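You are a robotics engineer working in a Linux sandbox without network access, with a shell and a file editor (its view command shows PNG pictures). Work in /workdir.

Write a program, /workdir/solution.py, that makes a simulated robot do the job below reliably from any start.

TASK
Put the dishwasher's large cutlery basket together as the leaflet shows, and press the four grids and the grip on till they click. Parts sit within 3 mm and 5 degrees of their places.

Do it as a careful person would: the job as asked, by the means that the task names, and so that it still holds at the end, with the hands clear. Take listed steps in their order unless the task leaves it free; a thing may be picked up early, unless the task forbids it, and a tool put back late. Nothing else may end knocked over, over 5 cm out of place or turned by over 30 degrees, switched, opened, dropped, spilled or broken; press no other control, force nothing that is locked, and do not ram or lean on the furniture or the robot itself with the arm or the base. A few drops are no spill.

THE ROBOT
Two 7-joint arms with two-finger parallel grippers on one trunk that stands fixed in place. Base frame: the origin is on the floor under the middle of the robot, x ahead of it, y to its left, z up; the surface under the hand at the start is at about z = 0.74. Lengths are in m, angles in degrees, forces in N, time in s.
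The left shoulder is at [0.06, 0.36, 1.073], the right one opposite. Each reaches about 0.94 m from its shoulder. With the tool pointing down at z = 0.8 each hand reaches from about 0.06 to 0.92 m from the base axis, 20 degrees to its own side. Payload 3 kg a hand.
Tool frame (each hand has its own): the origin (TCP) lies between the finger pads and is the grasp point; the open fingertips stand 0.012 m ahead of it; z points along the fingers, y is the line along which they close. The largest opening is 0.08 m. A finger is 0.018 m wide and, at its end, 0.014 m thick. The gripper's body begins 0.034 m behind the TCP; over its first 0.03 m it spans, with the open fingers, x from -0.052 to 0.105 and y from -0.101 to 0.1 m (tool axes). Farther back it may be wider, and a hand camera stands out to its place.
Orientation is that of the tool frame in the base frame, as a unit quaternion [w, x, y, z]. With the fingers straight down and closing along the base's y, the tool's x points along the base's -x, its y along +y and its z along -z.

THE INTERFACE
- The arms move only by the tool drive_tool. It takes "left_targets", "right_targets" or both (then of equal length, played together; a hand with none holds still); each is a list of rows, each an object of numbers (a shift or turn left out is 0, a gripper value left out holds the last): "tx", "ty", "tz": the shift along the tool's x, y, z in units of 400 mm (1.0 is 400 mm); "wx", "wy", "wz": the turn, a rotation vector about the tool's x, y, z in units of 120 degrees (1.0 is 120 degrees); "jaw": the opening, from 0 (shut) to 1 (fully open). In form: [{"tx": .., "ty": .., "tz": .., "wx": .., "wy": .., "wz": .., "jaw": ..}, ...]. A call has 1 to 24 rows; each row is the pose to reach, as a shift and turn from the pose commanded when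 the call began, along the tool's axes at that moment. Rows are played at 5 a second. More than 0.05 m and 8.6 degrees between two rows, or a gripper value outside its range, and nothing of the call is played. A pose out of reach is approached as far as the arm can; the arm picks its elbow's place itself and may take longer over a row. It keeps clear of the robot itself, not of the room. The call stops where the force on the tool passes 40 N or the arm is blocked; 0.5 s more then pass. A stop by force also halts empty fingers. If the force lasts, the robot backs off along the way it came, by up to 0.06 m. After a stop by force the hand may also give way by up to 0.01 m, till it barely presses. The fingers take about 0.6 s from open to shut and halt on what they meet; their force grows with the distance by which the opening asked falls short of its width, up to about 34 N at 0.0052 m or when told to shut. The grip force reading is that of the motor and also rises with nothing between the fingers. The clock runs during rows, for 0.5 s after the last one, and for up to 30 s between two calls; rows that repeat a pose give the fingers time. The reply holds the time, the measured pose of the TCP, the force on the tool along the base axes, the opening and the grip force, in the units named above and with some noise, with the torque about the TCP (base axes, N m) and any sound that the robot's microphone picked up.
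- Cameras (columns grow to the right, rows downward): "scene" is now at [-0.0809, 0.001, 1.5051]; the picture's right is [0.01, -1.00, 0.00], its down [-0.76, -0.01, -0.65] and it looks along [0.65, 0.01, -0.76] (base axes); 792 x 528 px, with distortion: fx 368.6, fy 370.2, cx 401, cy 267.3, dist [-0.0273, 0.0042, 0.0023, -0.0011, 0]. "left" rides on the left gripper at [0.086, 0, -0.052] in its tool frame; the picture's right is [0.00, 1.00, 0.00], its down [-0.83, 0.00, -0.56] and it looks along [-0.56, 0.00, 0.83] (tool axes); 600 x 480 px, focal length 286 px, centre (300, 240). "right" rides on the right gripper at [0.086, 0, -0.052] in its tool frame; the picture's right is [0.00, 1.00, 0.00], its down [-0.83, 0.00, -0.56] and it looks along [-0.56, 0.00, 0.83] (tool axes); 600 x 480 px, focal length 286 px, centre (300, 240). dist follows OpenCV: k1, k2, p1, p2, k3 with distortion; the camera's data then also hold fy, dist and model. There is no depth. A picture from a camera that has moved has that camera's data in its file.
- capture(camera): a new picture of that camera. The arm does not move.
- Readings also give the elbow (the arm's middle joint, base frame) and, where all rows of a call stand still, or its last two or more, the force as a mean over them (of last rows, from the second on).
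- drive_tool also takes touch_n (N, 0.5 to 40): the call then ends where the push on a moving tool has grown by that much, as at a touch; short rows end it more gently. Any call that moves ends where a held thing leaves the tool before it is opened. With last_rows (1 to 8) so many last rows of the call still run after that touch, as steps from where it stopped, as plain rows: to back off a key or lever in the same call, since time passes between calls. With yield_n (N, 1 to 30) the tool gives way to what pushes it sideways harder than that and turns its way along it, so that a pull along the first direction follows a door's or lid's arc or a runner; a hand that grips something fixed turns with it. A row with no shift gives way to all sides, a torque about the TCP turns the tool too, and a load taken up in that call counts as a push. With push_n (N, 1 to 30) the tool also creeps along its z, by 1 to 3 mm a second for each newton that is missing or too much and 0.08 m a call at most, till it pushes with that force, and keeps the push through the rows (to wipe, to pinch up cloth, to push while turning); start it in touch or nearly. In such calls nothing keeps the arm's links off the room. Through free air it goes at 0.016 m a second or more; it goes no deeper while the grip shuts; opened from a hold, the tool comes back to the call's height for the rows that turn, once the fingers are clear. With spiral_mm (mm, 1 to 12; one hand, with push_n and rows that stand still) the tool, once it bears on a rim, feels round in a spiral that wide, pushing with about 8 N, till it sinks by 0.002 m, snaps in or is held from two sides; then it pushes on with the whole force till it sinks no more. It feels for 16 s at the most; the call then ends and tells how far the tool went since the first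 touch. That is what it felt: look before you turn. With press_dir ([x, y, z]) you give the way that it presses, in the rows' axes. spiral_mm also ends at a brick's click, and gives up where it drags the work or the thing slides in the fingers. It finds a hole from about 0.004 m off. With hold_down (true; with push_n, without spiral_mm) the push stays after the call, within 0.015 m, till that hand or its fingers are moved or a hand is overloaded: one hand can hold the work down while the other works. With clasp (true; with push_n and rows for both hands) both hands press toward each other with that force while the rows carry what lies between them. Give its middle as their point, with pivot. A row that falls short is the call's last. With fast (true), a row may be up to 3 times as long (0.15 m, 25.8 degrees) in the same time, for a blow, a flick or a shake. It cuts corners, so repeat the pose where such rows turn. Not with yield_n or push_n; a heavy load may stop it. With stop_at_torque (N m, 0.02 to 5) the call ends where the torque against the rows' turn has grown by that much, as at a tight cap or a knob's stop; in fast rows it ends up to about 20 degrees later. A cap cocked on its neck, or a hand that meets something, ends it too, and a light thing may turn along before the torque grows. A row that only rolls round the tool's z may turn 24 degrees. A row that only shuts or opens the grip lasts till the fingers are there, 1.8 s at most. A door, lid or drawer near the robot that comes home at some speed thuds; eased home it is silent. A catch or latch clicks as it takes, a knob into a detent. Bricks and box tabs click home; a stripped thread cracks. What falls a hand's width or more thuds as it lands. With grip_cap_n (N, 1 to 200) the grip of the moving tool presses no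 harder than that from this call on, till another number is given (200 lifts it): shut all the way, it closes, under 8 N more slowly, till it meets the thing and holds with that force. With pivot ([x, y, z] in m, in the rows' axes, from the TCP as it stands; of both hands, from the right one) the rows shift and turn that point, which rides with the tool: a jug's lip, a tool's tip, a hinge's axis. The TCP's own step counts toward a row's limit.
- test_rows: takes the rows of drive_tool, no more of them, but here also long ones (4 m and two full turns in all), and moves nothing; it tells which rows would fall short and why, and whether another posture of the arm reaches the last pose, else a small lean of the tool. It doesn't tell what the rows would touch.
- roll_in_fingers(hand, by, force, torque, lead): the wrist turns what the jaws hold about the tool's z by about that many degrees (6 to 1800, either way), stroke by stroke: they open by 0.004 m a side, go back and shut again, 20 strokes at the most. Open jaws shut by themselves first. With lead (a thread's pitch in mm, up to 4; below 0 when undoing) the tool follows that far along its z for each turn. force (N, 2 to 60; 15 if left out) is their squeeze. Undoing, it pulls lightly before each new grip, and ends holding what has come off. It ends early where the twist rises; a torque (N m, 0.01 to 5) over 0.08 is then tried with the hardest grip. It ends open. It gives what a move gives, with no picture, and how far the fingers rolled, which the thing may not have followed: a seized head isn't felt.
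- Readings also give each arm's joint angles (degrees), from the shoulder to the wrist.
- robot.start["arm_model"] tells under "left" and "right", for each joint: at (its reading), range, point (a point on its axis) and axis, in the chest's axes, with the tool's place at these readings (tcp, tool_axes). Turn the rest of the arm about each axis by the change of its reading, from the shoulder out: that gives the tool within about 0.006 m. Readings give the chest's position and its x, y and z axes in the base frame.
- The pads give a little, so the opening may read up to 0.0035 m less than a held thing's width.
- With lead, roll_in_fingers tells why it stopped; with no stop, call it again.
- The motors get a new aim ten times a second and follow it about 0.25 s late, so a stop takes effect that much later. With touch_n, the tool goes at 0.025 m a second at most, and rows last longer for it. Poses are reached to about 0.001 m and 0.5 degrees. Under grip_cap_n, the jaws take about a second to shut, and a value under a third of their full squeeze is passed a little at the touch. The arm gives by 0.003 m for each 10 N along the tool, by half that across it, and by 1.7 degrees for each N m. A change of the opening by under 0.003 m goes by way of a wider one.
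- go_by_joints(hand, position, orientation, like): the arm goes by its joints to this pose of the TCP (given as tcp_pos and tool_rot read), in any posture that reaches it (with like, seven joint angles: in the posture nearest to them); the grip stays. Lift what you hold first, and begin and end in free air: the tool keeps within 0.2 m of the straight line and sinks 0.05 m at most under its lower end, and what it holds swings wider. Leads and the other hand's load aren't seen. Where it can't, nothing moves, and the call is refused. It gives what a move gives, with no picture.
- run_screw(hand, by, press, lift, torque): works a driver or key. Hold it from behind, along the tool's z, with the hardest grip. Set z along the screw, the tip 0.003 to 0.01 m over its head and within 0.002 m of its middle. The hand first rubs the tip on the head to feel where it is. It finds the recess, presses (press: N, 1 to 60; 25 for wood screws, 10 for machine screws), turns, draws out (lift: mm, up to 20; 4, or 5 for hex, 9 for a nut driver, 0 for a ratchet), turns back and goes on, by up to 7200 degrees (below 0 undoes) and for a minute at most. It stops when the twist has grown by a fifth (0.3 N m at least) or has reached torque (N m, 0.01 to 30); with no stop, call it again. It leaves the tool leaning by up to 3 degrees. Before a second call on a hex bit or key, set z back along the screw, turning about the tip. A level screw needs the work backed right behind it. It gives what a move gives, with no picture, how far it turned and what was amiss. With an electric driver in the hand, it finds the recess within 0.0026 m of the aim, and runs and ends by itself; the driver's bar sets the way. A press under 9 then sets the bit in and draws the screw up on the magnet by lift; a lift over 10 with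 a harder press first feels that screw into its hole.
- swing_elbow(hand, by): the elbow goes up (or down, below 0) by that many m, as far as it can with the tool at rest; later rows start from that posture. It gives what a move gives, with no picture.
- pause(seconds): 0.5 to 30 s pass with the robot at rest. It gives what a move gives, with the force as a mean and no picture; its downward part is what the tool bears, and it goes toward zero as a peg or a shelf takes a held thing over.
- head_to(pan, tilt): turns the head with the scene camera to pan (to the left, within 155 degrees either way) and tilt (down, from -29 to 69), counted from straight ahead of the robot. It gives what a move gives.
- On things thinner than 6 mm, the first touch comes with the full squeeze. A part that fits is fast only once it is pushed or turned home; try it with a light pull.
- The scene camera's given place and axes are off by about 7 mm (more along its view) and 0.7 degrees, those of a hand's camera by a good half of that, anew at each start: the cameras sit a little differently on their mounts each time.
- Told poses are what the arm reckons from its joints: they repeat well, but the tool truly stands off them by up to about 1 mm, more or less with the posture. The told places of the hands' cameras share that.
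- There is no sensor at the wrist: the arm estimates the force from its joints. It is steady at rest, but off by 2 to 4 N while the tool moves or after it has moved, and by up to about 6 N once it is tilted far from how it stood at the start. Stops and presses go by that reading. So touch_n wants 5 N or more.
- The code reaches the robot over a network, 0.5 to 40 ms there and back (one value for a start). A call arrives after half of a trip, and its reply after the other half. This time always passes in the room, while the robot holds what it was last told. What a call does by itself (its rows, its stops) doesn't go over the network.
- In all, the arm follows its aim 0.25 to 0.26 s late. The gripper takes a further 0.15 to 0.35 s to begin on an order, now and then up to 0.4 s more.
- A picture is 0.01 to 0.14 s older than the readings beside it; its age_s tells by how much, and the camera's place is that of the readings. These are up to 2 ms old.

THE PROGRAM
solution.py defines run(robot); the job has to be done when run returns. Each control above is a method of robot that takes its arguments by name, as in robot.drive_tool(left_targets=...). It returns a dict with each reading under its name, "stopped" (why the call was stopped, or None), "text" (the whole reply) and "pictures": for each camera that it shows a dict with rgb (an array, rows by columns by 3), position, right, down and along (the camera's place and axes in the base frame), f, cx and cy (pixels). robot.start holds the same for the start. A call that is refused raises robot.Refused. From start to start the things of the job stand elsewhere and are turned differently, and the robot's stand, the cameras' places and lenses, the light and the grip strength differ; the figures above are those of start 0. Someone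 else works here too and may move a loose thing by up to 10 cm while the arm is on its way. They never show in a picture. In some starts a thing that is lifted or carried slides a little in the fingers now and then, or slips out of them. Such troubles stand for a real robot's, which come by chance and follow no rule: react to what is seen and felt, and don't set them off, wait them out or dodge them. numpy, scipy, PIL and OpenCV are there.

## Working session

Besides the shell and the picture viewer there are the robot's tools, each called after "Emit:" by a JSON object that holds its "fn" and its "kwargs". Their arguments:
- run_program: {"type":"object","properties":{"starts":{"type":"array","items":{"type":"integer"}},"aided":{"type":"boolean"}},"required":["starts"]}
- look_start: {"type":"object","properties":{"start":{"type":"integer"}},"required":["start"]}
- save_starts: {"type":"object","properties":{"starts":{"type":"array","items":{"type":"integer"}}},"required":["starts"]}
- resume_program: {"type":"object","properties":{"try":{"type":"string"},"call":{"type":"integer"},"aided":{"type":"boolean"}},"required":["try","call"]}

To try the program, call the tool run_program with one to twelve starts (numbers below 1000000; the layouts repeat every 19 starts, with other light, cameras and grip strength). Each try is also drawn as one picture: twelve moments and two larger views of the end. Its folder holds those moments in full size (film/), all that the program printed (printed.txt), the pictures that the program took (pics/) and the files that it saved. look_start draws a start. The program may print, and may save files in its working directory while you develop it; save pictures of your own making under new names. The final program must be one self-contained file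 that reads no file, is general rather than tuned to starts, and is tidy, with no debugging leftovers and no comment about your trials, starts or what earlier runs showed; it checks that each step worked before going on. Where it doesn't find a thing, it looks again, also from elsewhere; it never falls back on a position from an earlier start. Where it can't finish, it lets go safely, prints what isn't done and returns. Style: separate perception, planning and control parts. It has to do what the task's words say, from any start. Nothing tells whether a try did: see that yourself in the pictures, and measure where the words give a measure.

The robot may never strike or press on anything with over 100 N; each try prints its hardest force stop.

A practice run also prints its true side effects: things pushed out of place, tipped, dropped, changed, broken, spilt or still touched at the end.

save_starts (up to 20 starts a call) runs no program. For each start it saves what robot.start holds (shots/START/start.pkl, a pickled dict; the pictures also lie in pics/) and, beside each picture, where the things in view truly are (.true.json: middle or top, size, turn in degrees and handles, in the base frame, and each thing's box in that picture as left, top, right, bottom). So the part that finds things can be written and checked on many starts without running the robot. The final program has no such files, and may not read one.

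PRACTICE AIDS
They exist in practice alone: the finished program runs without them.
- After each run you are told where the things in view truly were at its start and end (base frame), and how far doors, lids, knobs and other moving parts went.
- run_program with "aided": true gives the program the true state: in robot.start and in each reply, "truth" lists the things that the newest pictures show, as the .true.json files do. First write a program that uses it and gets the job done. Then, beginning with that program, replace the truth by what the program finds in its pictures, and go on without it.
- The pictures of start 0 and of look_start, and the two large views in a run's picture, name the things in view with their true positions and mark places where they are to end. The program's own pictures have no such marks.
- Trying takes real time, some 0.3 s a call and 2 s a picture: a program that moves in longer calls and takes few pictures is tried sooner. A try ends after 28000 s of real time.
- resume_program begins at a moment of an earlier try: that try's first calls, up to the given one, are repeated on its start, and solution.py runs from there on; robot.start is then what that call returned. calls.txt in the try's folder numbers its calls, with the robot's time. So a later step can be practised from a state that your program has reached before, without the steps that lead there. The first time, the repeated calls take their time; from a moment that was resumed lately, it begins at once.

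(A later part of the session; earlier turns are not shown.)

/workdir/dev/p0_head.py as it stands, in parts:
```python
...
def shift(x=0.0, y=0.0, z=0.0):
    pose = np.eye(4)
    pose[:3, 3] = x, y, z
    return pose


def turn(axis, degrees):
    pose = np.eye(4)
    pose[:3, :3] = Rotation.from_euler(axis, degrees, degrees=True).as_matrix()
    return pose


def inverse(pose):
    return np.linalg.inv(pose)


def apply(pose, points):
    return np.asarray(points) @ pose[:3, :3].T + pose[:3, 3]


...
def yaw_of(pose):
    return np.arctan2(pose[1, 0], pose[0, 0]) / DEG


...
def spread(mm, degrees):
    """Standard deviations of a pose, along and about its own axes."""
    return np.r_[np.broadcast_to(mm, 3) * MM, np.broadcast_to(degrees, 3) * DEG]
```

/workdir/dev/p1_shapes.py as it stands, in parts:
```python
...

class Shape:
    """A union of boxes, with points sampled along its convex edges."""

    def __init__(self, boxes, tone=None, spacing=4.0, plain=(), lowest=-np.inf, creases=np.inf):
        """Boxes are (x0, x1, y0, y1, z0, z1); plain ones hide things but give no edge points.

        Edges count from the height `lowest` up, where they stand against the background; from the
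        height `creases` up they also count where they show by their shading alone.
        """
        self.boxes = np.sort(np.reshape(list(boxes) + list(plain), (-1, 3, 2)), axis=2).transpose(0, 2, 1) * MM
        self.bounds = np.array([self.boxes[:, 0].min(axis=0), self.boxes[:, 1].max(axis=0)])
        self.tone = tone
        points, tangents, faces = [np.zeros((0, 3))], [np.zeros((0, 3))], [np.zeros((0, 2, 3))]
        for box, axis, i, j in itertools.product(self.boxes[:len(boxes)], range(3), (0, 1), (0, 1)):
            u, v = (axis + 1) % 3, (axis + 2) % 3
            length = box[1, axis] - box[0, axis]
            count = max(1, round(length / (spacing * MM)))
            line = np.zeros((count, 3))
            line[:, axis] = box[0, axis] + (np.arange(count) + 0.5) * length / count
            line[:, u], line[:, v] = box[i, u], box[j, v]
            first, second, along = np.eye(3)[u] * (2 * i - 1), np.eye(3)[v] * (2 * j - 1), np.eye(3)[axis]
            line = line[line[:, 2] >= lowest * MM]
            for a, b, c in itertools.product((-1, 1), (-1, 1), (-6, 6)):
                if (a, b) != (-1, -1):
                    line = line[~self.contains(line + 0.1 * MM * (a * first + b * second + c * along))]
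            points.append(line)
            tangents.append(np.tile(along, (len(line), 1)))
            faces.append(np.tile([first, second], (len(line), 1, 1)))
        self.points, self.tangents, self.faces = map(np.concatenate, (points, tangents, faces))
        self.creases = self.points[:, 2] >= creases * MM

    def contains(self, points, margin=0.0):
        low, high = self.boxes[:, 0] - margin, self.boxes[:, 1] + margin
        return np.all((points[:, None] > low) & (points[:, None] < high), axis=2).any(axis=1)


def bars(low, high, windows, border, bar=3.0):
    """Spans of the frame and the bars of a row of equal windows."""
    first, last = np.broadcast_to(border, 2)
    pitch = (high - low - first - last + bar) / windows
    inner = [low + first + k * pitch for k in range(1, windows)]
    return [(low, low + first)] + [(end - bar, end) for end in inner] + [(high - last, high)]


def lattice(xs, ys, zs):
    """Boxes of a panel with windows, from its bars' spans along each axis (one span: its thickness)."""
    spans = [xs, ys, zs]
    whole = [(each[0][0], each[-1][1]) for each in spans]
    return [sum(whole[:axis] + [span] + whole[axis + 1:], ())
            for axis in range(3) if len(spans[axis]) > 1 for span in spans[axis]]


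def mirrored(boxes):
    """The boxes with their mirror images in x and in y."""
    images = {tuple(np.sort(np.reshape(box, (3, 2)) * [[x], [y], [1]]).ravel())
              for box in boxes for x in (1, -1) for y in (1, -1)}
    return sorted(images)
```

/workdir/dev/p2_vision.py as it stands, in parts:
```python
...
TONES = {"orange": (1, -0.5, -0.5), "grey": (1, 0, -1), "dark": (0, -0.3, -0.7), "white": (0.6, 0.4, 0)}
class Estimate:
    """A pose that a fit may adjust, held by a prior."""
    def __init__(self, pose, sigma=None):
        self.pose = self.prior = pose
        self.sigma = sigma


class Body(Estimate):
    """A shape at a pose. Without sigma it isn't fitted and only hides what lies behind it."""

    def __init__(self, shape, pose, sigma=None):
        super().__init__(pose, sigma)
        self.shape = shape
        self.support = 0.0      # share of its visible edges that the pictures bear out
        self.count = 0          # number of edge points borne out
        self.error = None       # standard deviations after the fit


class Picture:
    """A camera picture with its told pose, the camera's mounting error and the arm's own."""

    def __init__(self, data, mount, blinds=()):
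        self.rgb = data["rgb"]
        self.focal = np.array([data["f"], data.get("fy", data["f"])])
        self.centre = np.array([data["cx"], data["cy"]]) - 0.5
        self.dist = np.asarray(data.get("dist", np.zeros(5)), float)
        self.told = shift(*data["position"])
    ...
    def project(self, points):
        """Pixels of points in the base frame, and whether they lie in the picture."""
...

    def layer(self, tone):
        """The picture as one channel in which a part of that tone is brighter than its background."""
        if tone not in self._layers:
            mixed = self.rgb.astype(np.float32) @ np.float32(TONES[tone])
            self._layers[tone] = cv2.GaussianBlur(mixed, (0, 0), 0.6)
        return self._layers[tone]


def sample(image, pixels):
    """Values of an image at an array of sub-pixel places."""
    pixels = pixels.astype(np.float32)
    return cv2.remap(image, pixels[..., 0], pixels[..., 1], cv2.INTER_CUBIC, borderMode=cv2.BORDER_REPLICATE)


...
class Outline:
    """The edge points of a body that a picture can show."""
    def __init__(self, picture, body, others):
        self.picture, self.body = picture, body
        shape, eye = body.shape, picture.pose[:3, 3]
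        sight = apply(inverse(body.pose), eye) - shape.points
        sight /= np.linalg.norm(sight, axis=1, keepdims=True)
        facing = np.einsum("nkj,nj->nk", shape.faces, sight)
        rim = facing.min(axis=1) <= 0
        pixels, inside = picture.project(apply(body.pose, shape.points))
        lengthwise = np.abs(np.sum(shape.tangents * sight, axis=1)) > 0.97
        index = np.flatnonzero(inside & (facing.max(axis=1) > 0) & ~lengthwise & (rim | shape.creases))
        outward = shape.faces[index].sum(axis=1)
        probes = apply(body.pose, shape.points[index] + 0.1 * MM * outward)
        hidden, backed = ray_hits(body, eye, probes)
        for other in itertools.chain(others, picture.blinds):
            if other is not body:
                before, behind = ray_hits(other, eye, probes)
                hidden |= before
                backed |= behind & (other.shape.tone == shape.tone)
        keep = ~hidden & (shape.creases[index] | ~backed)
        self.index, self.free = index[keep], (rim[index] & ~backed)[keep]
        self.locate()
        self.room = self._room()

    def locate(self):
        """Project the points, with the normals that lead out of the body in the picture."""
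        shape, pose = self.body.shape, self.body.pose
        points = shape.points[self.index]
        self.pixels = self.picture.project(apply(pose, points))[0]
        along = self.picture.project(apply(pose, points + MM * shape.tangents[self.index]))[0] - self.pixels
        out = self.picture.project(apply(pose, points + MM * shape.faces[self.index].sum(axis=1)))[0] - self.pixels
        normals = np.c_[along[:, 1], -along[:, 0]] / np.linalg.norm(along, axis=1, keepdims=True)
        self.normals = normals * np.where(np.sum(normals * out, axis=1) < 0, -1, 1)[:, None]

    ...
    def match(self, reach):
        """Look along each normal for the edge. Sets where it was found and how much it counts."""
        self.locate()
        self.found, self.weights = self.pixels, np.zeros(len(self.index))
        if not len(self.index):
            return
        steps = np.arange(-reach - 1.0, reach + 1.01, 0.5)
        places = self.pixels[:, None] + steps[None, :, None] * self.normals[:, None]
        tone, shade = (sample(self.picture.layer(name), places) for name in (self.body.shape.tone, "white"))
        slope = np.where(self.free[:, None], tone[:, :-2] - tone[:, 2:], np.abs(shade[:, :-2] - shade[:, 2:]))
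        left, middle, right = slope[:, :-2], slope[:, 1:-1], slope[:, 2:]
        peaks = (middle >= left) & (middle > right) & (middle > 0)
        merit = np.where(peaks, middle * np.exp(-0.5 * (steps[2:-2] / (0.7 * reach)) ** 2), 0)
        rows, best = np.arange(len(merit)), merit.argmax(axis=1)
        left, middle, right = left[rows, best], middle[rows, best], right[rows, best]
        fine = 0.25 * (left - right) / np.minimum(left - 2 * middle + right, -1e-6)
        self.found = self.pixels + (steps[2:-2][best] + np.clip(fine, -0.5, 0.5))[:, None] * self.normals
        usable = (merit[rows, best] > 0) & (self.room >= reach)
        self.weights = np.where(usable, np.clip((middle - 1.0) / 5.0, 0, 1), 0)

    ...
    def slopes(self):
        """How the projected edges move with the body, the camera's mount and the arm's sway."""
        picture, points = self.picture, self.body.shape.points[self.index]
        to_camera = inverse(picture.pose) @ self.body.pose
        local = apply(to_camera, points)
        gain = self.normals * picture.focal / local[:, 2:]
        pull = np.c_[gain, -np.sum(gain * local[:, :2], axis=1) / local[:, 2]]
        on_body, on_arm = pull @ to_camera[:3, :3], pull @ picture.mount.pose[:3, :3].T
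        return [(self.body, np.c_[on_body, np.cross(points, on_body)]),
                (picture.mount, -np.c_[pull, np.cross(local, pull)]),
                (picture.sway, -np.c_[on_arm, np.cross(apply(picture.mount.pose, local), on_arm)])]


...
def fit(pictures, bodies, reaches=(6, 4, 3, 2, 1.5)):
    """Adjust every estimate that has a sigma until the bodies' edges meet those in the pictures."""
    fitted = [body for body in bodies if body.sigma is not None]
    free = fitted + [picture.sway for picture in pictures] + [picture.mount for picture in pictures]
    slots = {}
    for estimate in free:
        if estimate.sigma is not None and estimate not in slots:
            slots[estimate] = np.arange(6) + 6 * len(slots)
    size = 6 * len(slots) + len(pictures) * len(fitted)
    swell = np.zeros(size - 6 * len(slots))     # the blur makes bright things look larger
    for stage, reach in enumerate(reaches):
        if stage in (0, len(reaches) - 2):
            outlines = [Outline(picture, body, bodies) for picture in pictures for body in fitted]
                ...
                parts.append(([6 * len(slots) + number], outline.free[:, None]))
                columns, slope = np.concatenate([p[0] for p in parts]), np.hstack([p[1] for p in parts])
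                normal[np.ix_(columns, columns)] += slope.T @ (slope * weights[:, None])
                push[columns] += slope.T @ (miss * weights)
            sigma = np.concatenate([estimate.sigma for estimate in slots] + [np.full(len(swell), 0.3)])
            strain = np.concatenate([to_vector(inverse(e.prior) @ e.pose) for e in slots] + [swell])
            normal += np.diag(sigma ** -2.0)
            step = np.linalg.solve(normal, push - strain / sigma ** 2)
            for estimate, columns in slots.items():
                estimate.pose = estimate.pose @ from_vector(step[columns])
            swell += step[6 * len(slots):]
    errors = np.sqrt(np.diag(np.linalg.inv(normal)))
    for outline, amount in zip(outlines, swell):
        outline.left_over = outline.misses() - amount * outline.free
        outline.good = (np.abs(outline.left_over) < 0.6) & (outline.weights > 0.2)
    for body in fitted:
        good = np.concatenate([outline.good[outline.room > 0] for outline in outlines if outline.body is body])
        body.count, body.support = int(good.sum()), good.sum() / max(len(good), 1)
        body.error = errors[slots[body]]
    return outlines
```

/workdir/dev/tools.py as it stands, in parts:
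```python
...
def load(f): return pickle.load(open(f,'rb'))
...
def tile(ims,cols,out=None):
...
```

View /workdir/pics/a.png

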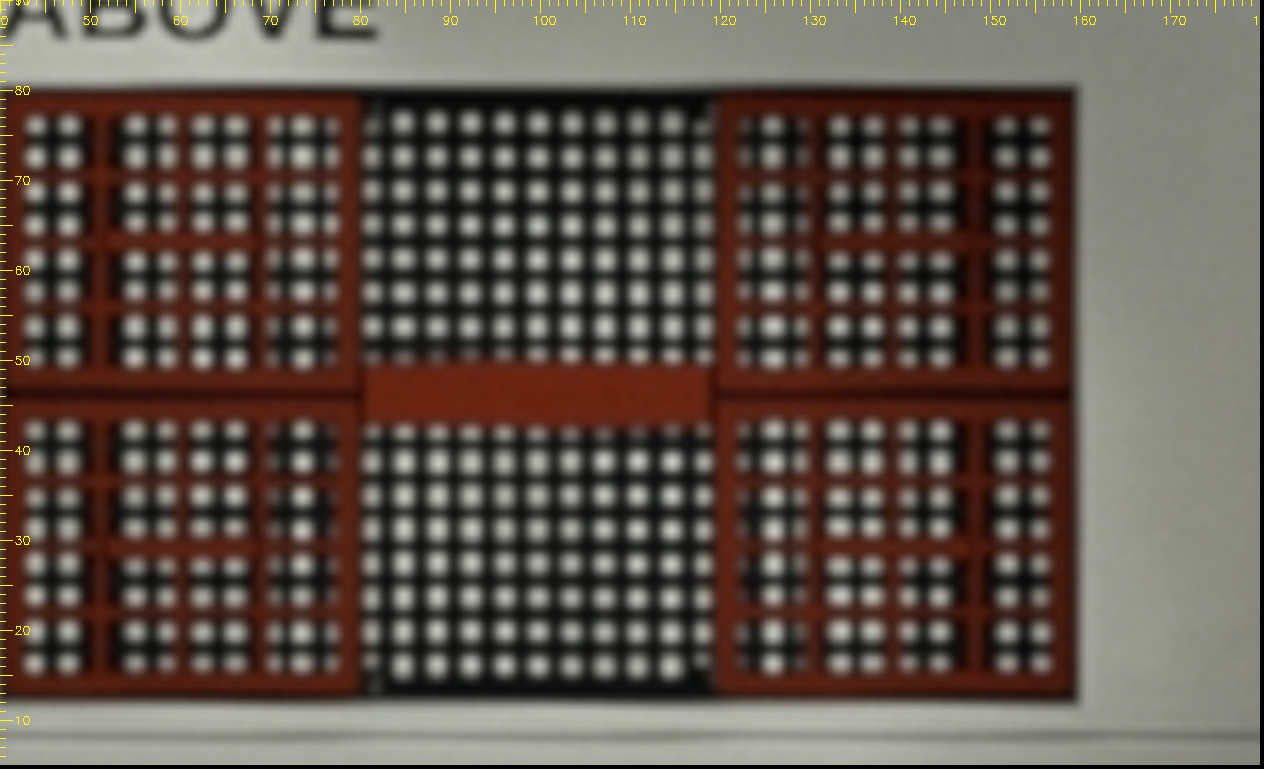

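```bash
cd /workdir/dev; df -h /workdir | tail -1
python3 - <<'EOF'
s=open('p1_shapes.py').read()
a=s.index('class Shape'); b=s.index('def bars(')
s=s[:a]+'''class Shape:
    """A union of boxes, with points sampled along its convex edges."""

    def __init__(self, boxes=(), tone=None, spacing=4.0, plain=(), lowest=-np.inf, top=np.inf):
        """Boxes are (x0, x1, y0, y1, z0, z1); plain ones hide things but give no edge points.

        Edges count from the height `lowest` up, where they stand against the background; from the
        height `top` up they also count where they show by their shading alone.
        """
        self.boxes = np.sort(np.reshape(list(boxes) + list(plain), (-1, 3, 2)), axis=2).transpose(0, 2, 1) * MM
        self.bounds = np.array([self.boxes[:, 0].min(axis=0), self.boxes[:, 1].max(axis=0)])
        self.tone = tone
        points, tangents, faces = [np.zeros((0, 3))], [np.zeros((0, 3))], [np.zeros((0, 2, 3))]
        for box, axis, i, j in itertools.product(self.boxes[:len(boxes)], range(3), (0, 1), (0, 1)):
            u, v = (axis + 1) % 3, (axis + 2) % 3
            length = box[1, axis] - box[0, axis]
            count = max(1, round(length / (spacing * MM)))
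            line = np.zeros((count, 3))
            line[:, axis] = box[0, axis] + (np.arange(count) + 0.5) * length / count
            line[:, u], line[:, v] = box[i, u], box[j, v]
            first, second, along = np.eye(3)[u] * (2 * i - 1), np.eye(3)[v] * (2 * j - 1), np.eye(3)[axis]
            line = line[line[:, 2] >= lowest * MM]
            for a, b, c in itertools.product((-1, 1), (-1, 1), (-6, 6)):
                if (a, b) != (-1, -1):
                    line = line[self.distance(line + 0.1 * MM * (a * first + b * second + c * along)) > 0]
            points.append(line)
            tangents.append(np.tile(along, (len(line), 1)))
            faces.append(np.tile([first, second], (len(line), 1, 1)))
        self.points, self.tangents, self.faces = map(np.concatenate, (points, tangents, faces))
        self.creases = self.points[:, 2] >= top * MM
        self.outward = self.faces.sum(axis=1)
        self.outward[self.creases & (self.outward[:, 2] > 0), 2] = 0

    def distance(self, points):
        """How far each point is from the shape; 0 inside it."""
        gaps = np.maximum(np.maximum(self.boxes[:, 0] - points[:, None], points[:, None] - self.boxes[:, 1]), 0)
        return np.sqrt(np.min(np.sum(gaps ** 2, axis=2), axis=1))

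    def skin(self, spacing):
        """Points all over the boxes' faces."""
        faces = []
        for low, high in self.boxes:
            ticks = [np.linspace(a, b, int(np.ceil((b - a) / spacing)) + 1) for a, b in zip(low, high)]
            block = np.stack(np.meshgrid(*ticks), axis=-1).reshape(-1, 3)
            faces.append(block[np.any((block == low) | (block == high), axis=1)])
        return np.concatenate(faces)


'''+s[b:]
s+='''
class Kind:
    """A sort of thing: its detailed shape, a plain hull to search and to steer by, and its grasp."""

    def __init__(self, name, shape, hull, grasp_height=None, grasp_width=None):
        self.name, self.shape, self.hull = name, shape, hull
        self.grasp_height, self.grasp_width = grasp_height, grasp_width


def make_basket():
    rows = bars(0, 92, 4, (9, 6.8), 2.6)
    side = lattice(bars(-112, 112, 24, 6.1, 2.6), [(61, 64)], rows)
    end = lattice([(109, 112)], bars(-61, 61, 13, 5.8, 2.6), rows)
    floor = [(-109, 109, -61, 61, 0, 4)]
    ribs = [(31.7, 35, 56, 61, 4, 91.9), (39, 42.3, 56, 61, 4, 91.9), (104, 109, 2.5, 5.8, 4, 91.9)]
    shape = Shape(mirrored(side + end), "grey", 5, floor + mirrored(ribs), lowest=20, top=91)
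    return Kind("basket", shape, Shape([(-112, 112, -64, 64, 0, 92)], "grey", 9))


def make_wall():
    panel = lattice(bars(-108.5, 108.5, 23, 6, 2.8), [(-2, 2)], bars(0, 88, 4, 6, 2.8))
    handle = [(24.5, 31.5, -2.4, 2.4, 88, 118), (-31.5, 31.5, -2.4, 2.4, 118, 128)]
    ribs = [(31.7, 35, -7, 7, 0, 87.9), (39, 42.3, -7, 7, 0, 87.9)]
    shape = Shape(panel + mirrored(handle), "dark", 4, mirrored(ribs), top=87)
    hull = Shape([(-108.5, 108.5, -2, 2, 0, 88)] + mirrored(handle), "dark", 8)
    return Kind("handle wall", shape, hull, 124 * MM, 5 * MM)


def make_divider():
    panel = lattice(bars(-29.1, 29.1, 5, 6.2, 3.4), [(-1.55, 1.55)], bars(0, 88, 4, (5.5, 6.2), 3.4))
    hull = Shape([(-29.1, 29.1, -1.5, 1.5, 0, 88)], "white", 5)
    return Kind("divider", Shape(panel, "white", 3, top=87), hull, 84 * MM, 3 * MM)


def make_grid():
    plate = lattice(bars(-37, 37, 4, 5, 3.1), bars(-30.5, 30.5, 4, 5, 3.1), [(8, 11)])
    fin = [(-15, 15, -2.5, 2.5, 11, 25)]
    skirts = mirrored([(31.5, 34, -12, 12, 0, 8), (-15.5, 15.5, 25.5, 28, 0, 8)])
    shape = Shape(plate, "orange", 2.5, fin + skirts, lowest=10.9, top=10.9)
    hull = Shape([(-37, 37, -30.5, 30.5, 8, 11)], "orange", 5, fin + [(-32, 32, -26, 26, 0, 8)])
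    return Kind("grid", shape, hull, 24.5 * MM, 5 * MM)


def make_grip():
    block = [(-36.3, 36.3, -7, 7, 0, 16)]
    return Kind("grip", Shape(block, "orange", 1.5), Shape(block, "orange", 3), 16 * MM, 14 * MM)


def make_leaflet():
    """Its board, which leans back; the frame's z runs up along it."""
    board = [(-210, 210, 0, 2, 0, 301)]
    return Kind("leaflet", Shape(board, "white", 8), Shape(board, "white", 15))


BASKET, WALL, DIVIDER, GRID, GRIP, LEAFLET = (
    make() for make in (make_basket, make_wall, make_divider, make_grid, make_grip, make_leaflet))

TABLE = 0.74
TRAY_FLOOR = 4 * MM
RIM = 92 * MM
LEAFLET_LEAN = turn("x", -30)

CAMERA = shift(0.0866, 0, -0.052) @ turn("y", -34.18) @ turn("z", 90)
PALM = Shape(plain=[(-32, 32, -103, 103, -105, -36), (-52, 112, -30, 30, -105, -34), (-60, 60, -60, 60, -300, -105)])


def fingers(gap):
    """The two fingers in the tool's frame, a little larger than they are."""
    inner = gap / MM / 2 - 1.5
    boxes = [(-11, 11, inner, inner + 18, -14, 13), (-14, 14, inner + 4, inner + 30, -45, -14)]
    return Shape(plain=mirrored(boxes))

'''
open('p1_shapes.py','w').write(s)

s=open('p2_vision.py').read()
a=s.index('class Body('); b=s.index('class Picture')
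s=s[:a]+'''class Body:
    """A shape that rides on an estimate. If that has no sigma, it only hides what lies behind it."""

    def __init__(self, shape, estimate, offset=np.eye(4)):
        self.shape, self.estimate, self.offset = shape, estimate, offset
        self.support = 0.0      # share of its visible edge points that the pictures bear out
        self.count = 0          # their number

    @property
    def pose(self):
        return self.estimate.pose @ self.offset


'''+s[b:]
s=s.replace('''        self.sigma = sigma


class Body''','''        self.sigma = sigma
        self.error = sigma      # standard deviations after a fit


class Body''')
s=s.replace('''        outward = shape.faces[index].sum(axis=1)
        probes = apply(body.pose, shape.points[index] + 0.1 * MM * outward)
''','''        probes = apply(body.pose, shape.points[index] + 0.1 * MM * shape.faces[index].sum(axis=1))
''')
s=s.replace('''        self.index, self.free = index[keep], (rim[index] & ~backed)[keep]
''','''        signed = (rim[index] & ~backed) | (shape.creases[index] & (shape.tone == "orange"))
        self.index, self.free = index[keep], signed[keep]
''')
s=s.replace("MM * shape.faces[self.index].sum(axis=1)))[0]","MM * shape.outward[self.index]))[0]")
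s=s.replace('''        picture, points = self.picture, self.body.shape.points[self.index]
        to_camera = inverse(picture.pose) @ self.body.pose
''','''        picture, points = self.picture, apply(self.body.offset, self.body.shape.points[self.index])
        to_camera = inverse(picture.pose) @ self.body.estimate.pose
''')
s=s.replace("return [(self.body, np.c_","return [(self.body.estimate, np.c_")
s=s.replace('''    fitted = [body for body in bodies if body.sigma is not None]
    free = fitted + [picture.sway for picture in pictures] + [picture.mount for picture in pictures]
''','''    fitted = [body for body in bodies if body.estimate.sigma is not None]
    free = [body.estimate for body in fitted] + [e for picture in pictures for e in (picture.sway, picture.mount)]
''')
s=s.replace('''        body.error = errors[slots[body]]
''','''    for estimate, columns in slots.items():
        estimate.error = errors[columns]
''')
s=s.replace('''        slope = np.where(self.free[:, None], tone[:, :-2] - tone[:, 2:], np.abs(shade[:, :-2] - shade[:, 2:]))
''','''        slope = np.where(self.free[:, None], tone[:, :-2] - tone[:, 2:], np.abs(shade[:, :-2] - shade[:, 2:]))
''')
s=s.replace('''    def layer(self, tone):
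        """The picture as one channel in which a part of that tone is brighter than its background."""
        if tone not in self._layers:
            mixed = self.rgb.astype(np.float32) @ np.float32(TONES[tone])
            self._layers[tone] = cv2.GaussianBlur(mixed, (0, 0), 0.6)
        return self._layers[tone]
''','''    def layer(self, tone, blur=0.6):
        """The picture as one channel in which a part of that tone is brighter than its background."""
        if (tone, blur) not in self._layers:
            mixed = self.rgb.astype(np.float32) @ np.float32(TONES[tone])
            self._layers[tone, blur] = cv2.GaussianBlur(mixed, (0, 0), blur)
        return self._layers[tone, blur]
''')
s+='''
# --------------------------------------------------------------------------------------
# Searching: trying a shape at many places and turns on a level
# --------------------------------------------------------------------------------------

CONTRAST = {"orange": 40.0, "grey": 12.0, "dark": 20.0, "white": 35.0}


def scan(picture, shape, pose, radius, step, yaws, others=()):
    """Score shifts and turns of a pose by the contrast across the shape's outline.

    Returns the best score and pose for each turn.
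    """
    ticks = np.arange(-radius, radius + step / 2, step)
    shifts = np.array([(x, y, 0) for x in ticks for y in ticks])
    to_camera = inverse(picture.pose)
    width = 0.7 * step * picture.focal[0] / np.linalg.norm(pose[:3, 3] - picture.pose[:3, 3])
    layer = picture.layer(shape.tone, max(0.6, round(0.6 * width * 2) / 2))
    moves = (shifts @ to_camera[:3, :3].T).astype(np.float32)
    results = []
    for yaw in yaws:
        turned = shift(*pose[:3, 3]) @ turn("z", yaw) @ shift(*-pose[:3, 3]) @ pose
        outline = Outline(picture, Body(shape, Estimate(turned)), others)
        chosen = np.flatnonzero(outline.free & (outline.room > 0))
        chosen = chosen[::1 + len(chosen) // 250]
        if len(chosen) < 12:
            continue
        local = apply(to_camera @ turned, shape.points[outline.index[chosen]]).astype(np.float32) + moves[:, None]
        pixels = local[..., :2] / np.maximum(local[..., 2:], 0.01) * np.float32(picture.focal) + picture.centre
        across = outline.normals[chosen] * max(width, 1.0)
        contrast = sample(layer, pixels - across, cv2.INTER_LINEAR) - sample(layer, pixels + across, cv2.INTER_LINEAR)
        inside = np.all((pixels > 0) & (pixels < picture.rgb.shape[1::-1]), axis=2)
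        scores = np.sum(np.tanh(contrast / CONTRAST[shape.tone]) * inside, axis=1) / (len(chosen) + 10)
        results.append((scores.max(), shift(*shifts[scores.argmax()]) @ turned))
    return results


def best_of(results, default=None):
    return max(results, key=lambda result: result[0], default=(0.0, default))


def pin_down(picture, kind, pose, sigma, others=(), radius=6 * MM, swing=4.0):
    """Find a thing exactly, from a pose that is within about a radius and a swing of it."""
    yaws = np.linspace(-swing, swing, 7)
    pose = best_of(scan(picture, kind.shape, pose, radius, radius / 6, yaws, others), pose)[1]
    body = Body(kind.shape, Estimate(pose, sigma))
    fit([picture], [body, *others])
    return body


def search(picture, kind, rest, centres, yaws=np.arange(0, 180, 5), radius=0.05, count=6):
    """The likeliest poses of a thing that rests like `rest` within a radius of any of the centres."""
    results = []
    for x, y in centres:
        if picture.project([[x, y, rest[2, 3]]])[1][0]:
            results += scan(picture, kind.hull, shift(x, y) @ rest, radius, 5 * MM, yaws)
    chosen = []
    for score, pose in sorted(results, key=lambda result: -result[0]):
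        distinct = all(np.linalg.norm((pose - other)[:3, 3]) > 0.02 for other in chosen)
        if score > 0.15 and len(chosen) < count and distinct:
            chosen.append(pose)
    return chosen


def orange_spots(picture):
    """Middles of the orange patches in a picture, taken to lie on the table."""
    colour = cv2.GaussianBlur(picture.rgb.astype(np.float32), (0, 0), 0.8)
    redness = colour @ np.float32((1, -1, 0)) / (colour.sum(axis=2) + 30)
    mask = cv2.morphologyEx((redness > 0.17).astype(np.uint8), cv2.MORPH_CLOSE, np.ones((5, 5)))
    _, _, stats, middles = cv2.connectedComponentsWithStats(mask)
    spots = []
    for area, middle in zip(stats[1:, cv2.CC_STAT_AREA], middles[1:]):
        ray = picture.pose[:3, :3] @ np.r_[(middle - picture.centre) / picture.focal, 1]
        depth = (TABLE + 0.012 - picture.pose[2, 3]) / min(ray[2], -0.01)
        if area * (depth / picture.focal[0]) ** 2 > 2e-4 and depth < 1.2:
            spots.append((picture.pose[:3, 3] + depth * ray)[:2])
    return spots

'''
s=s.replace('''def sample(image, pixels):''','''def sample(image, pixels, method=cv2.INTER_CUBIC):''').replace("pixels[..., 1], cv2.INTER_CUBIC,","pixels[..., 1], method,")
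open('p2_vision.py','w').write(s)
EOF
cat > t_search.py <<'EOF'
from tools import *
import json
def truth(i):
    out={}
    for c in ('scene','left','right'):
        for o in json.load(open(f'../shots/{i}/pics/000_{c}.true.json'))['things']:
            if 'yaw' in o: out[(o['name'],tuple(o['centre']))]=o
    return list(out.values())
def tpose(o): return shift(o['centre'][0],o['centre'][1],o['centre'][2]-o['size'][2]/2)@turn('z',o['yaw'])
def pic(s,h):
    d=s['pictures'][h]; p=Picture(d,Estimate(np.eye(4))); p.blinds=[Body(fingers(0.08),Estimate(p.told@inverse(CAMERA)))]; return p
def cells(x0,x1,y0,y1): return [(x,y) for x in np.arange(x0,x1+.01,.1) for y in np.arange(y0,y1+.01,.1)]
if __name__=='__main__':
  for i in map(int,sys.argv[1:]):
    s=load(f'../shots/{i}/start.pkl'); T=truth(i)
    for kind,name,h,z,cs,n in [(BASKET,'large','left',.74,cells(.4,.8,-.1,.3),3),(WALL,'handle wall','left',.744,cells(.45,.75,.25,.55),3),(DIVIDER,'small','left',.744,cells(.55,.85,.2,.6),6),(GRID,'spoon','right',.742,None,8),(GRIP,'handle grip','right',.742,None,5)]:
        p=pic(s,h); t=time.time()
        c=search(p,kind,shift(z=z),cs or orange_spots(p),count=n,radius=.05 if cs else .02); t1=time.time()-t; out=[]
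        for q in c:
            b=pin_down(p,kind,q,spread([4,4,3],[1,1,3] if kind.shape.tone!='orange' else 5))
            e=min((np.linalg.norm((tpose(o)-b.pose)[:3,3]),abs((yaw_of(b.pose)-o['yaw']+90)%180-90)) for o in T if o['name'].startswith(name))
            out.append('%s%.2f/%d'%('*' if e[0]<.012 and e[1]<4 else '',b.support,b.count))
        print(i,kind.name,'%.1fs %.1fs'%(t1,time.time()-t-t1),*out)
EOF
python3 t_search.py 0 3 9 16
```

```text
/dev/vda        252G  1.6G   80G   2% /
0 basket 1.7s 0.4s *0.84/479 0.61/305 0.23/234
0 handle wall 1.4s 0.1s 0.67/87 0.54/80 0.32/76
0 divider 1.6s 0.3s *0.79/118 *0.81/152 *0.67/226 *0.82/293 0.65/77 0.23/83
0 grid 0.3s 0.4s *0.97/366 *0.98/297 *0.97/226 *0.96/362 0.27/55 0.48/183 0.23/47 0.14/25
0 grip 0.3s 0.1s 0.87/118 *0.96/130 0.84/114 0.66/90 0.85/99
3 basket 1.6s 0.5s *0.73/880 0.37/401 0.09/154
3 handle wall 1.2s 0.1s 0.58/71 0.11/80 0.55/107
3 divider 1.4s 0.3s *0.70/112 *0.57/90 *0.70/112 *0.67/232 0.35/127 0.19/52
3 grid 0.3s 0.4s *1.00/385 *1.00/297 *0.99/381 *0.98/199 0.30/47 0.21/42 0.13/21 0.00/0
3 grip 0.4s 0.1s *0.87/118 0.87/112 0.83/113 0.69/81 0.79/107
9 basket 1.9s 0.5s *0.41/565 0.30/409 0.11/114
9 handle wall 1.2s 0.1s *0.66/260 0.50/104 0.49/65
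9 divider 1.4s 0.3s 0.69/226 *0.70/244 0.21/76 0.71/160 0.62/222 0.81/44
9 grid 0.3s 0.2s *0.99/201 *1.00/379 *1.00/237 *0.97/268
9 grip 0.3s 0.1s 0.76/104 0.85/115 0.90/104 0.81/110 0.61/83
16 basket 1.8s 0.7s 0.18/221 0.10/120 0.13/158
16 handle wall 1.2s 0.1s 0.52/81 0.62/137 0.68/98
16 divider 1.3s 0.3s *0.74/218 *0.78/273 *0.50/93 *0.64/210 0.93/195 0.38/135
16 grid 0.3s 0.3s *0.96/360 *0.95/359 *1.00/243 0.12/46 0.15/57 0.00/0 0.00/0
16 grip 0.4s 0.1s *0.98/103 0.88/103 0.73/99 0.66/77 0.64/76
```

```bash
cd /workdir; ls; ls dev runs; cat dev/p0_head.py dev/p1_shapes.py
```

```text
dev
pics
runs
shots
solution.py
start0
truths.txt
dev:
base.py
e1.py
e2.py
e3.py
e4.py
g1.pkl
g1.py
g2.pkl
g2.py
g3.pkl
g3.py
g4.pkl
g4.py
g5.py
p0_head.py
p1_shapes.py
p2_vision.py
show.py
t_search.py
tools.py

runs:
002_start1
003_start0
004_start0
005_start0
006_start0
import itertools

import cv2
import numpy as np
from scipy.spatial import cKDTree
from scipy.spatial.transform import Rotation

MM = 0.001
DEG = np.pi / 180


# ======================================================================================
# Geometry: poses are 4 x 4 matrices, lengths in m, angles in degrees unless told otherwise
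# ======================================================================================

def shift(x=0.0, y=0.0, z=0.0):
    pose = np.eye(4)
    pose[:3, 3] = x, y, z
    return pose


def turn(axis, degrees):
    pose = np.eye(4)
    pose[:3, :3] = Rotation.from_euler(axis, degrees, degrees=True).as_matrix()
    return pose


def inverse(pose):
    return np.linalg.inv(pose)


def apply(pose, points):
    return np.asarray(points) @ pose[:3, :3].T + pose[:3, 3]


def from_vector(vector):
    """The pose for a shift and a rotation vector (radians)."""
    pose = shift(*vector[:3])
    pose[:3, :3] = Rotation.from_rotvec(vector[3:]).as_matrix()
    return pose


def to_vector(pose):
    return np.r_[pose[:3, 3], Rotation.from_matrix(pose[:3, :3]).as_rotvec()]


def apart(a, b):
    """Distance and angle between two poses."""
    vector = to_vector(inverse(a) @ b)
    return np.linalg.norm(vector[:3]), np.linalg.norm(vector[3:]) / DEG


def raised(pose, height):
    return shift(z=height) @ pose


def yaw_of(pose):
    return np.arctan2(pose[1, 0], pose[0, 0]) / DEG


def lean_of(pose):
    return np.arccos(np.clip(pose[2, 2], -1, 1)) / DEG


def spread(mm, degrees):
    """Standard deviations of a pose, along and about its own axes."""
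    return np.r_[np.broadcast_to(mm, 3) * MM, np.broadcast_to(degrees, 3) * DEG]


# ======================================================================================
# The parts. Sizes in mm; each frame has x along the part and z up
# ======================================================================================

class Shape:
    """A union of boxes, with points sampled along its convex edges."""

    def __init__(self, boxes=(), tone=None, spacing=4.0, plain=(), lowest=-np.inf, top=np.inf):
        """Boxes are (x0, x1, y0, y1, z0, z1); plain ones hide things but give no edge points.

        Edges count from the height `lowest` up, where they stand against the background; from the
        height `top` up they also count where they show by their shading alone.
        """
        self.boxes = np.sort(np.reshape(list(boxes) + list(plain), (-1, 3, 2)), axis=2).transpose(0, 2, 1) * MM
        self.bounds = np.array([self.boxes[:, 0].min(axis=0), self.boxes[:, 1].max(axis=0)])
        self.tone = tone
        points, tangents, faces = [np.zeros((0, 3))], [np.zeros((0, 3))], [np.zeros((0, 2, 3))]
        for box, axis, i, j in itertools.product(self.boxes[:len(boxes)], range(3), (0, 1), (0, 1)):
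            u, v = (axis + 1) % 3, (axis + 2) % 3
            length = box[1, axis] - box[0, axis]
            count = max(1, round(length / (spacing * MM)))
            line = np.zeros((count, 3))
            line[:, axis] = box[0, axis] + (np.arange(count) + 0.5) * length / count
            line[:, u], line[:, v] = box[i, u], box[j, v]
            first, second, along = np.eye(3)[u] * (2 * i - 1), np.eye(3)[v] * (2 * j - 1), np.eye(3)[axis]
            line = line[line[:, 2] >= lowest * MM]
            for a, b, c in itertools.product((-1, 1), (-1, 1), (-6, 6)):
                if (a, b) != (-1, -1):
                    line = line[self.distance(line + 0.1 * MM * (a * first + b * second + c * along)) > 0]
            points.append(line)
            tangents.append(np.tile(along, (len(line), 1)))
            faces.append(np.tile([first, second], (len(line), 1, 1)))
        self.points, self.tangents, self.faces = map(np.concatenate, (points, tangents, faces))
        self.creases = self.points[:, 2] >= top * MM
        self.outward = self.faces.sum(axis=1)
        self.outward[self.creases & (self.outward[:, 2] > 0), 2] = 0

    def distance(self, points):
        """How far each point is from the shape; 0 inside it."""
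        gaps = np.maximum(np.maximum(self.boxes[:, 0] - points[:, None], points[:, None] - self.boxes[:, 1]), 0)
        return np.sqrt(np.min(np.sum(gaps ** 2, axis=2), axis=1))

    def skin(self, spacing):
        """Points all over the boxes' faces."""
        faces = []
        for low, high in self.boxes:
            ticks = [np.linspace(a, b, int(np.ceil((b - a) / spacing)) + 1) for a, b in zip(low, high)]
            block = np.stack(np.meshgrid(*ticks), axis=-1).reshape(-1, 3)
            faces.append(block[np.any((block == low) | (block == high), axis=1)])
        return np.concatenate(faces)


def bars(low, high, windows, border, bar=3.0):
    """Spans of the frame and the bars of a row of equal windows."""
    first, last = np.broadcast_to(border, 2)
    pitch = (high - low - first - last + bar) / windows
    inner = [low + first + k * pitch for k in range(1, windows)]
    return [(low, low + first)] + [(end - bar, end) for end in inner] + [(high - last, high)]


def lattice(xs, ys, zs):
    """Boxes of a panel with windows, from its bars' spans along each axis (one span: its thickness)."""
    spans = [xs, ys, zs]
    whole = [(each[0][0], each[-1][1]) for each in spans]
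    return [sum(whole[:axis] + [span] + whole[axis + 1:], ())
            for axis in range(3) if len(spans[axis]) > 1 for span in spans[axis]]


def mirrored(boxes):
    """The boxes with their mirror images in x and in y."""
    images = {tuple(np.sort(np.reshape(box, (3, 2)) * [[x], [y], [1]]).ravel())
              for box in boxes for x in (1, -1) for y in (1, -1)}
    return sorted(images)


class Kind:
    """A sort of thing: its detailed shape, a plain hull to search and to steer by, and its grasp."""

    def __init__(self, name, shape, hull, grasp_height=None, grasp_width=None):
        self.name, self.shape, self.hull = name, shape, hull
        self.grasp_height, self.grasp_width = grasp_height, grasp_width


def make_basket():
    rows = bars(0, 92, 4, (9, 6.8), 2.6)
    side = lattice(bars(-112, 112, 24, 6.1, 2.6), [(61, 64)], rows)
    end = lattice([(109, 112)], bars(-61, 61, 13, 5.8, 2.6), rows)
    floor = [(-109, 109, -61, 61, 0, 4)]
    ribs = [(31.7, 35, 56, 61, 4, 91.9), (39, 42.3, 56, 61, 4, 91.9), (104, 109, 2.5, 5.8, 4, 91.9)]
    shape = Shape(mirrored(side + end), "grey", 5, floor + mirrored(ribs), lowest=20, top=91)
    return Kind("basket", shape, Shape([(-112, 112, -64, 64, 0, 92)], "grey", 9))


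def make_wall():
    panel = lattice(bars(-108.5, 108.5, 23, 6, 2.8), [(-2, 2)], bars(0, 88, 4, 6, 2.8))
    handle = [(24.5, 31.5, -2.4, 2.4, 88, 118), (-31.5, 31.5, -2.4, 2.4, 118, 128)]
    ribs = [(31.7, 35, -7, 7, 0, 87.9), (39, 42.3, -7, 7, 0, 87.9)]
    shape = Shape(panel + mirrored(handle), "dark", 4, mirrored(ribs), top=87)
    hull = Shape([(-108.5, 108.5, -2, 2, 0, 88)] + mirrored(handle), "dark", 8)
    return Kind("handle wall", shape, hull, 124 * MM, 5 * MM)


def make_divider():
    panel = lattice(bars(-29.1, 29.1, 5, 6.2, 3.4), [(-1.55, 1.55)], bars(0, 88, 4, (5.5, 6.2), 3.4))
    hull = Shape([(-29.1, 29.1, -1.5, 1.5, 0, 88)], "white", 5)
    return Kind("divider", Shape(panel, "white", 3, top=87), hull, 84 * MM, 3 * MM)


def make_grid():
    plate = lattice(bars(-37, 37, 4, 5, 3.1), bars(-30.5, 30.5, 4, 5, 3.1), [(8, 11)])
    fin = [(-15, 15, -2.5, 2.5, 11, 25)]
    skirts = mirrored([(31.5, 34, -12, 12, 0, 8), (-15.5, 15.5, 25.5, 28, 0, 8)])
    shape = Shape(plate, "orange", 2.5, fin + skirts, lowest=10.9, top=10.9)
    hull = Shape([(-37, 37, -30.5, 30.5, 8, 11)], "orange", 5, fin + [(-32, 32, -26, 26, 0, 8)])
    return Kind("grid", shape, hull, 24.5 * MM, 5 * MM)


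def make_grip():
    block = [(-36.3, 36.3, -7, 7, 0, 16)]
    return Kind("grip", Shape(block, "orange", 1.5), Shape(block, "orange", 3), 16 * MM, 14 * MM)


def make_leaflet():
    """Its board, which leans back; the frame's z runs up along it."""
    board = [(-210, 210, 0, 2, 0, 301)]
    return Kind("leaflet", Shape(board, "white", 8), Shape(board, "white", 15))


BASKET, WALL, DIVIDER, GRID, GRIP, LEAFLET = (
    make() for make in (make_basket, make_wall, make_divider, make_grid, make_grip, make_leaflet))

TABLE = 0.74
TRAY_FLOOR = 4 * MM
RIM = 92 * MM
LEAFLET_LEAN = turn("x", -30)

CAMERA = shift(0.0866, 0, -0.052) @ turn("y", -34.18) @ turn("z", 90)
PALM = Shape(plain=[(-32, 32, -103, 103, -105, -36), (-52, 112, -30, 30, -105, -34), (-60, 60, -60, 60, -300, -105)])


def fingers(gap):
    """The two fingers in the tool's frame, a little larger than they are."""
    inner = gap / MM / 2 - 1.5
    boxes = [(-11, 11, inner, inner + 18, -14, 13), (-14, 14, inner + 4, inner + 30, -45, -14)]
    return Shape(plain=mirrored(boxes))
```

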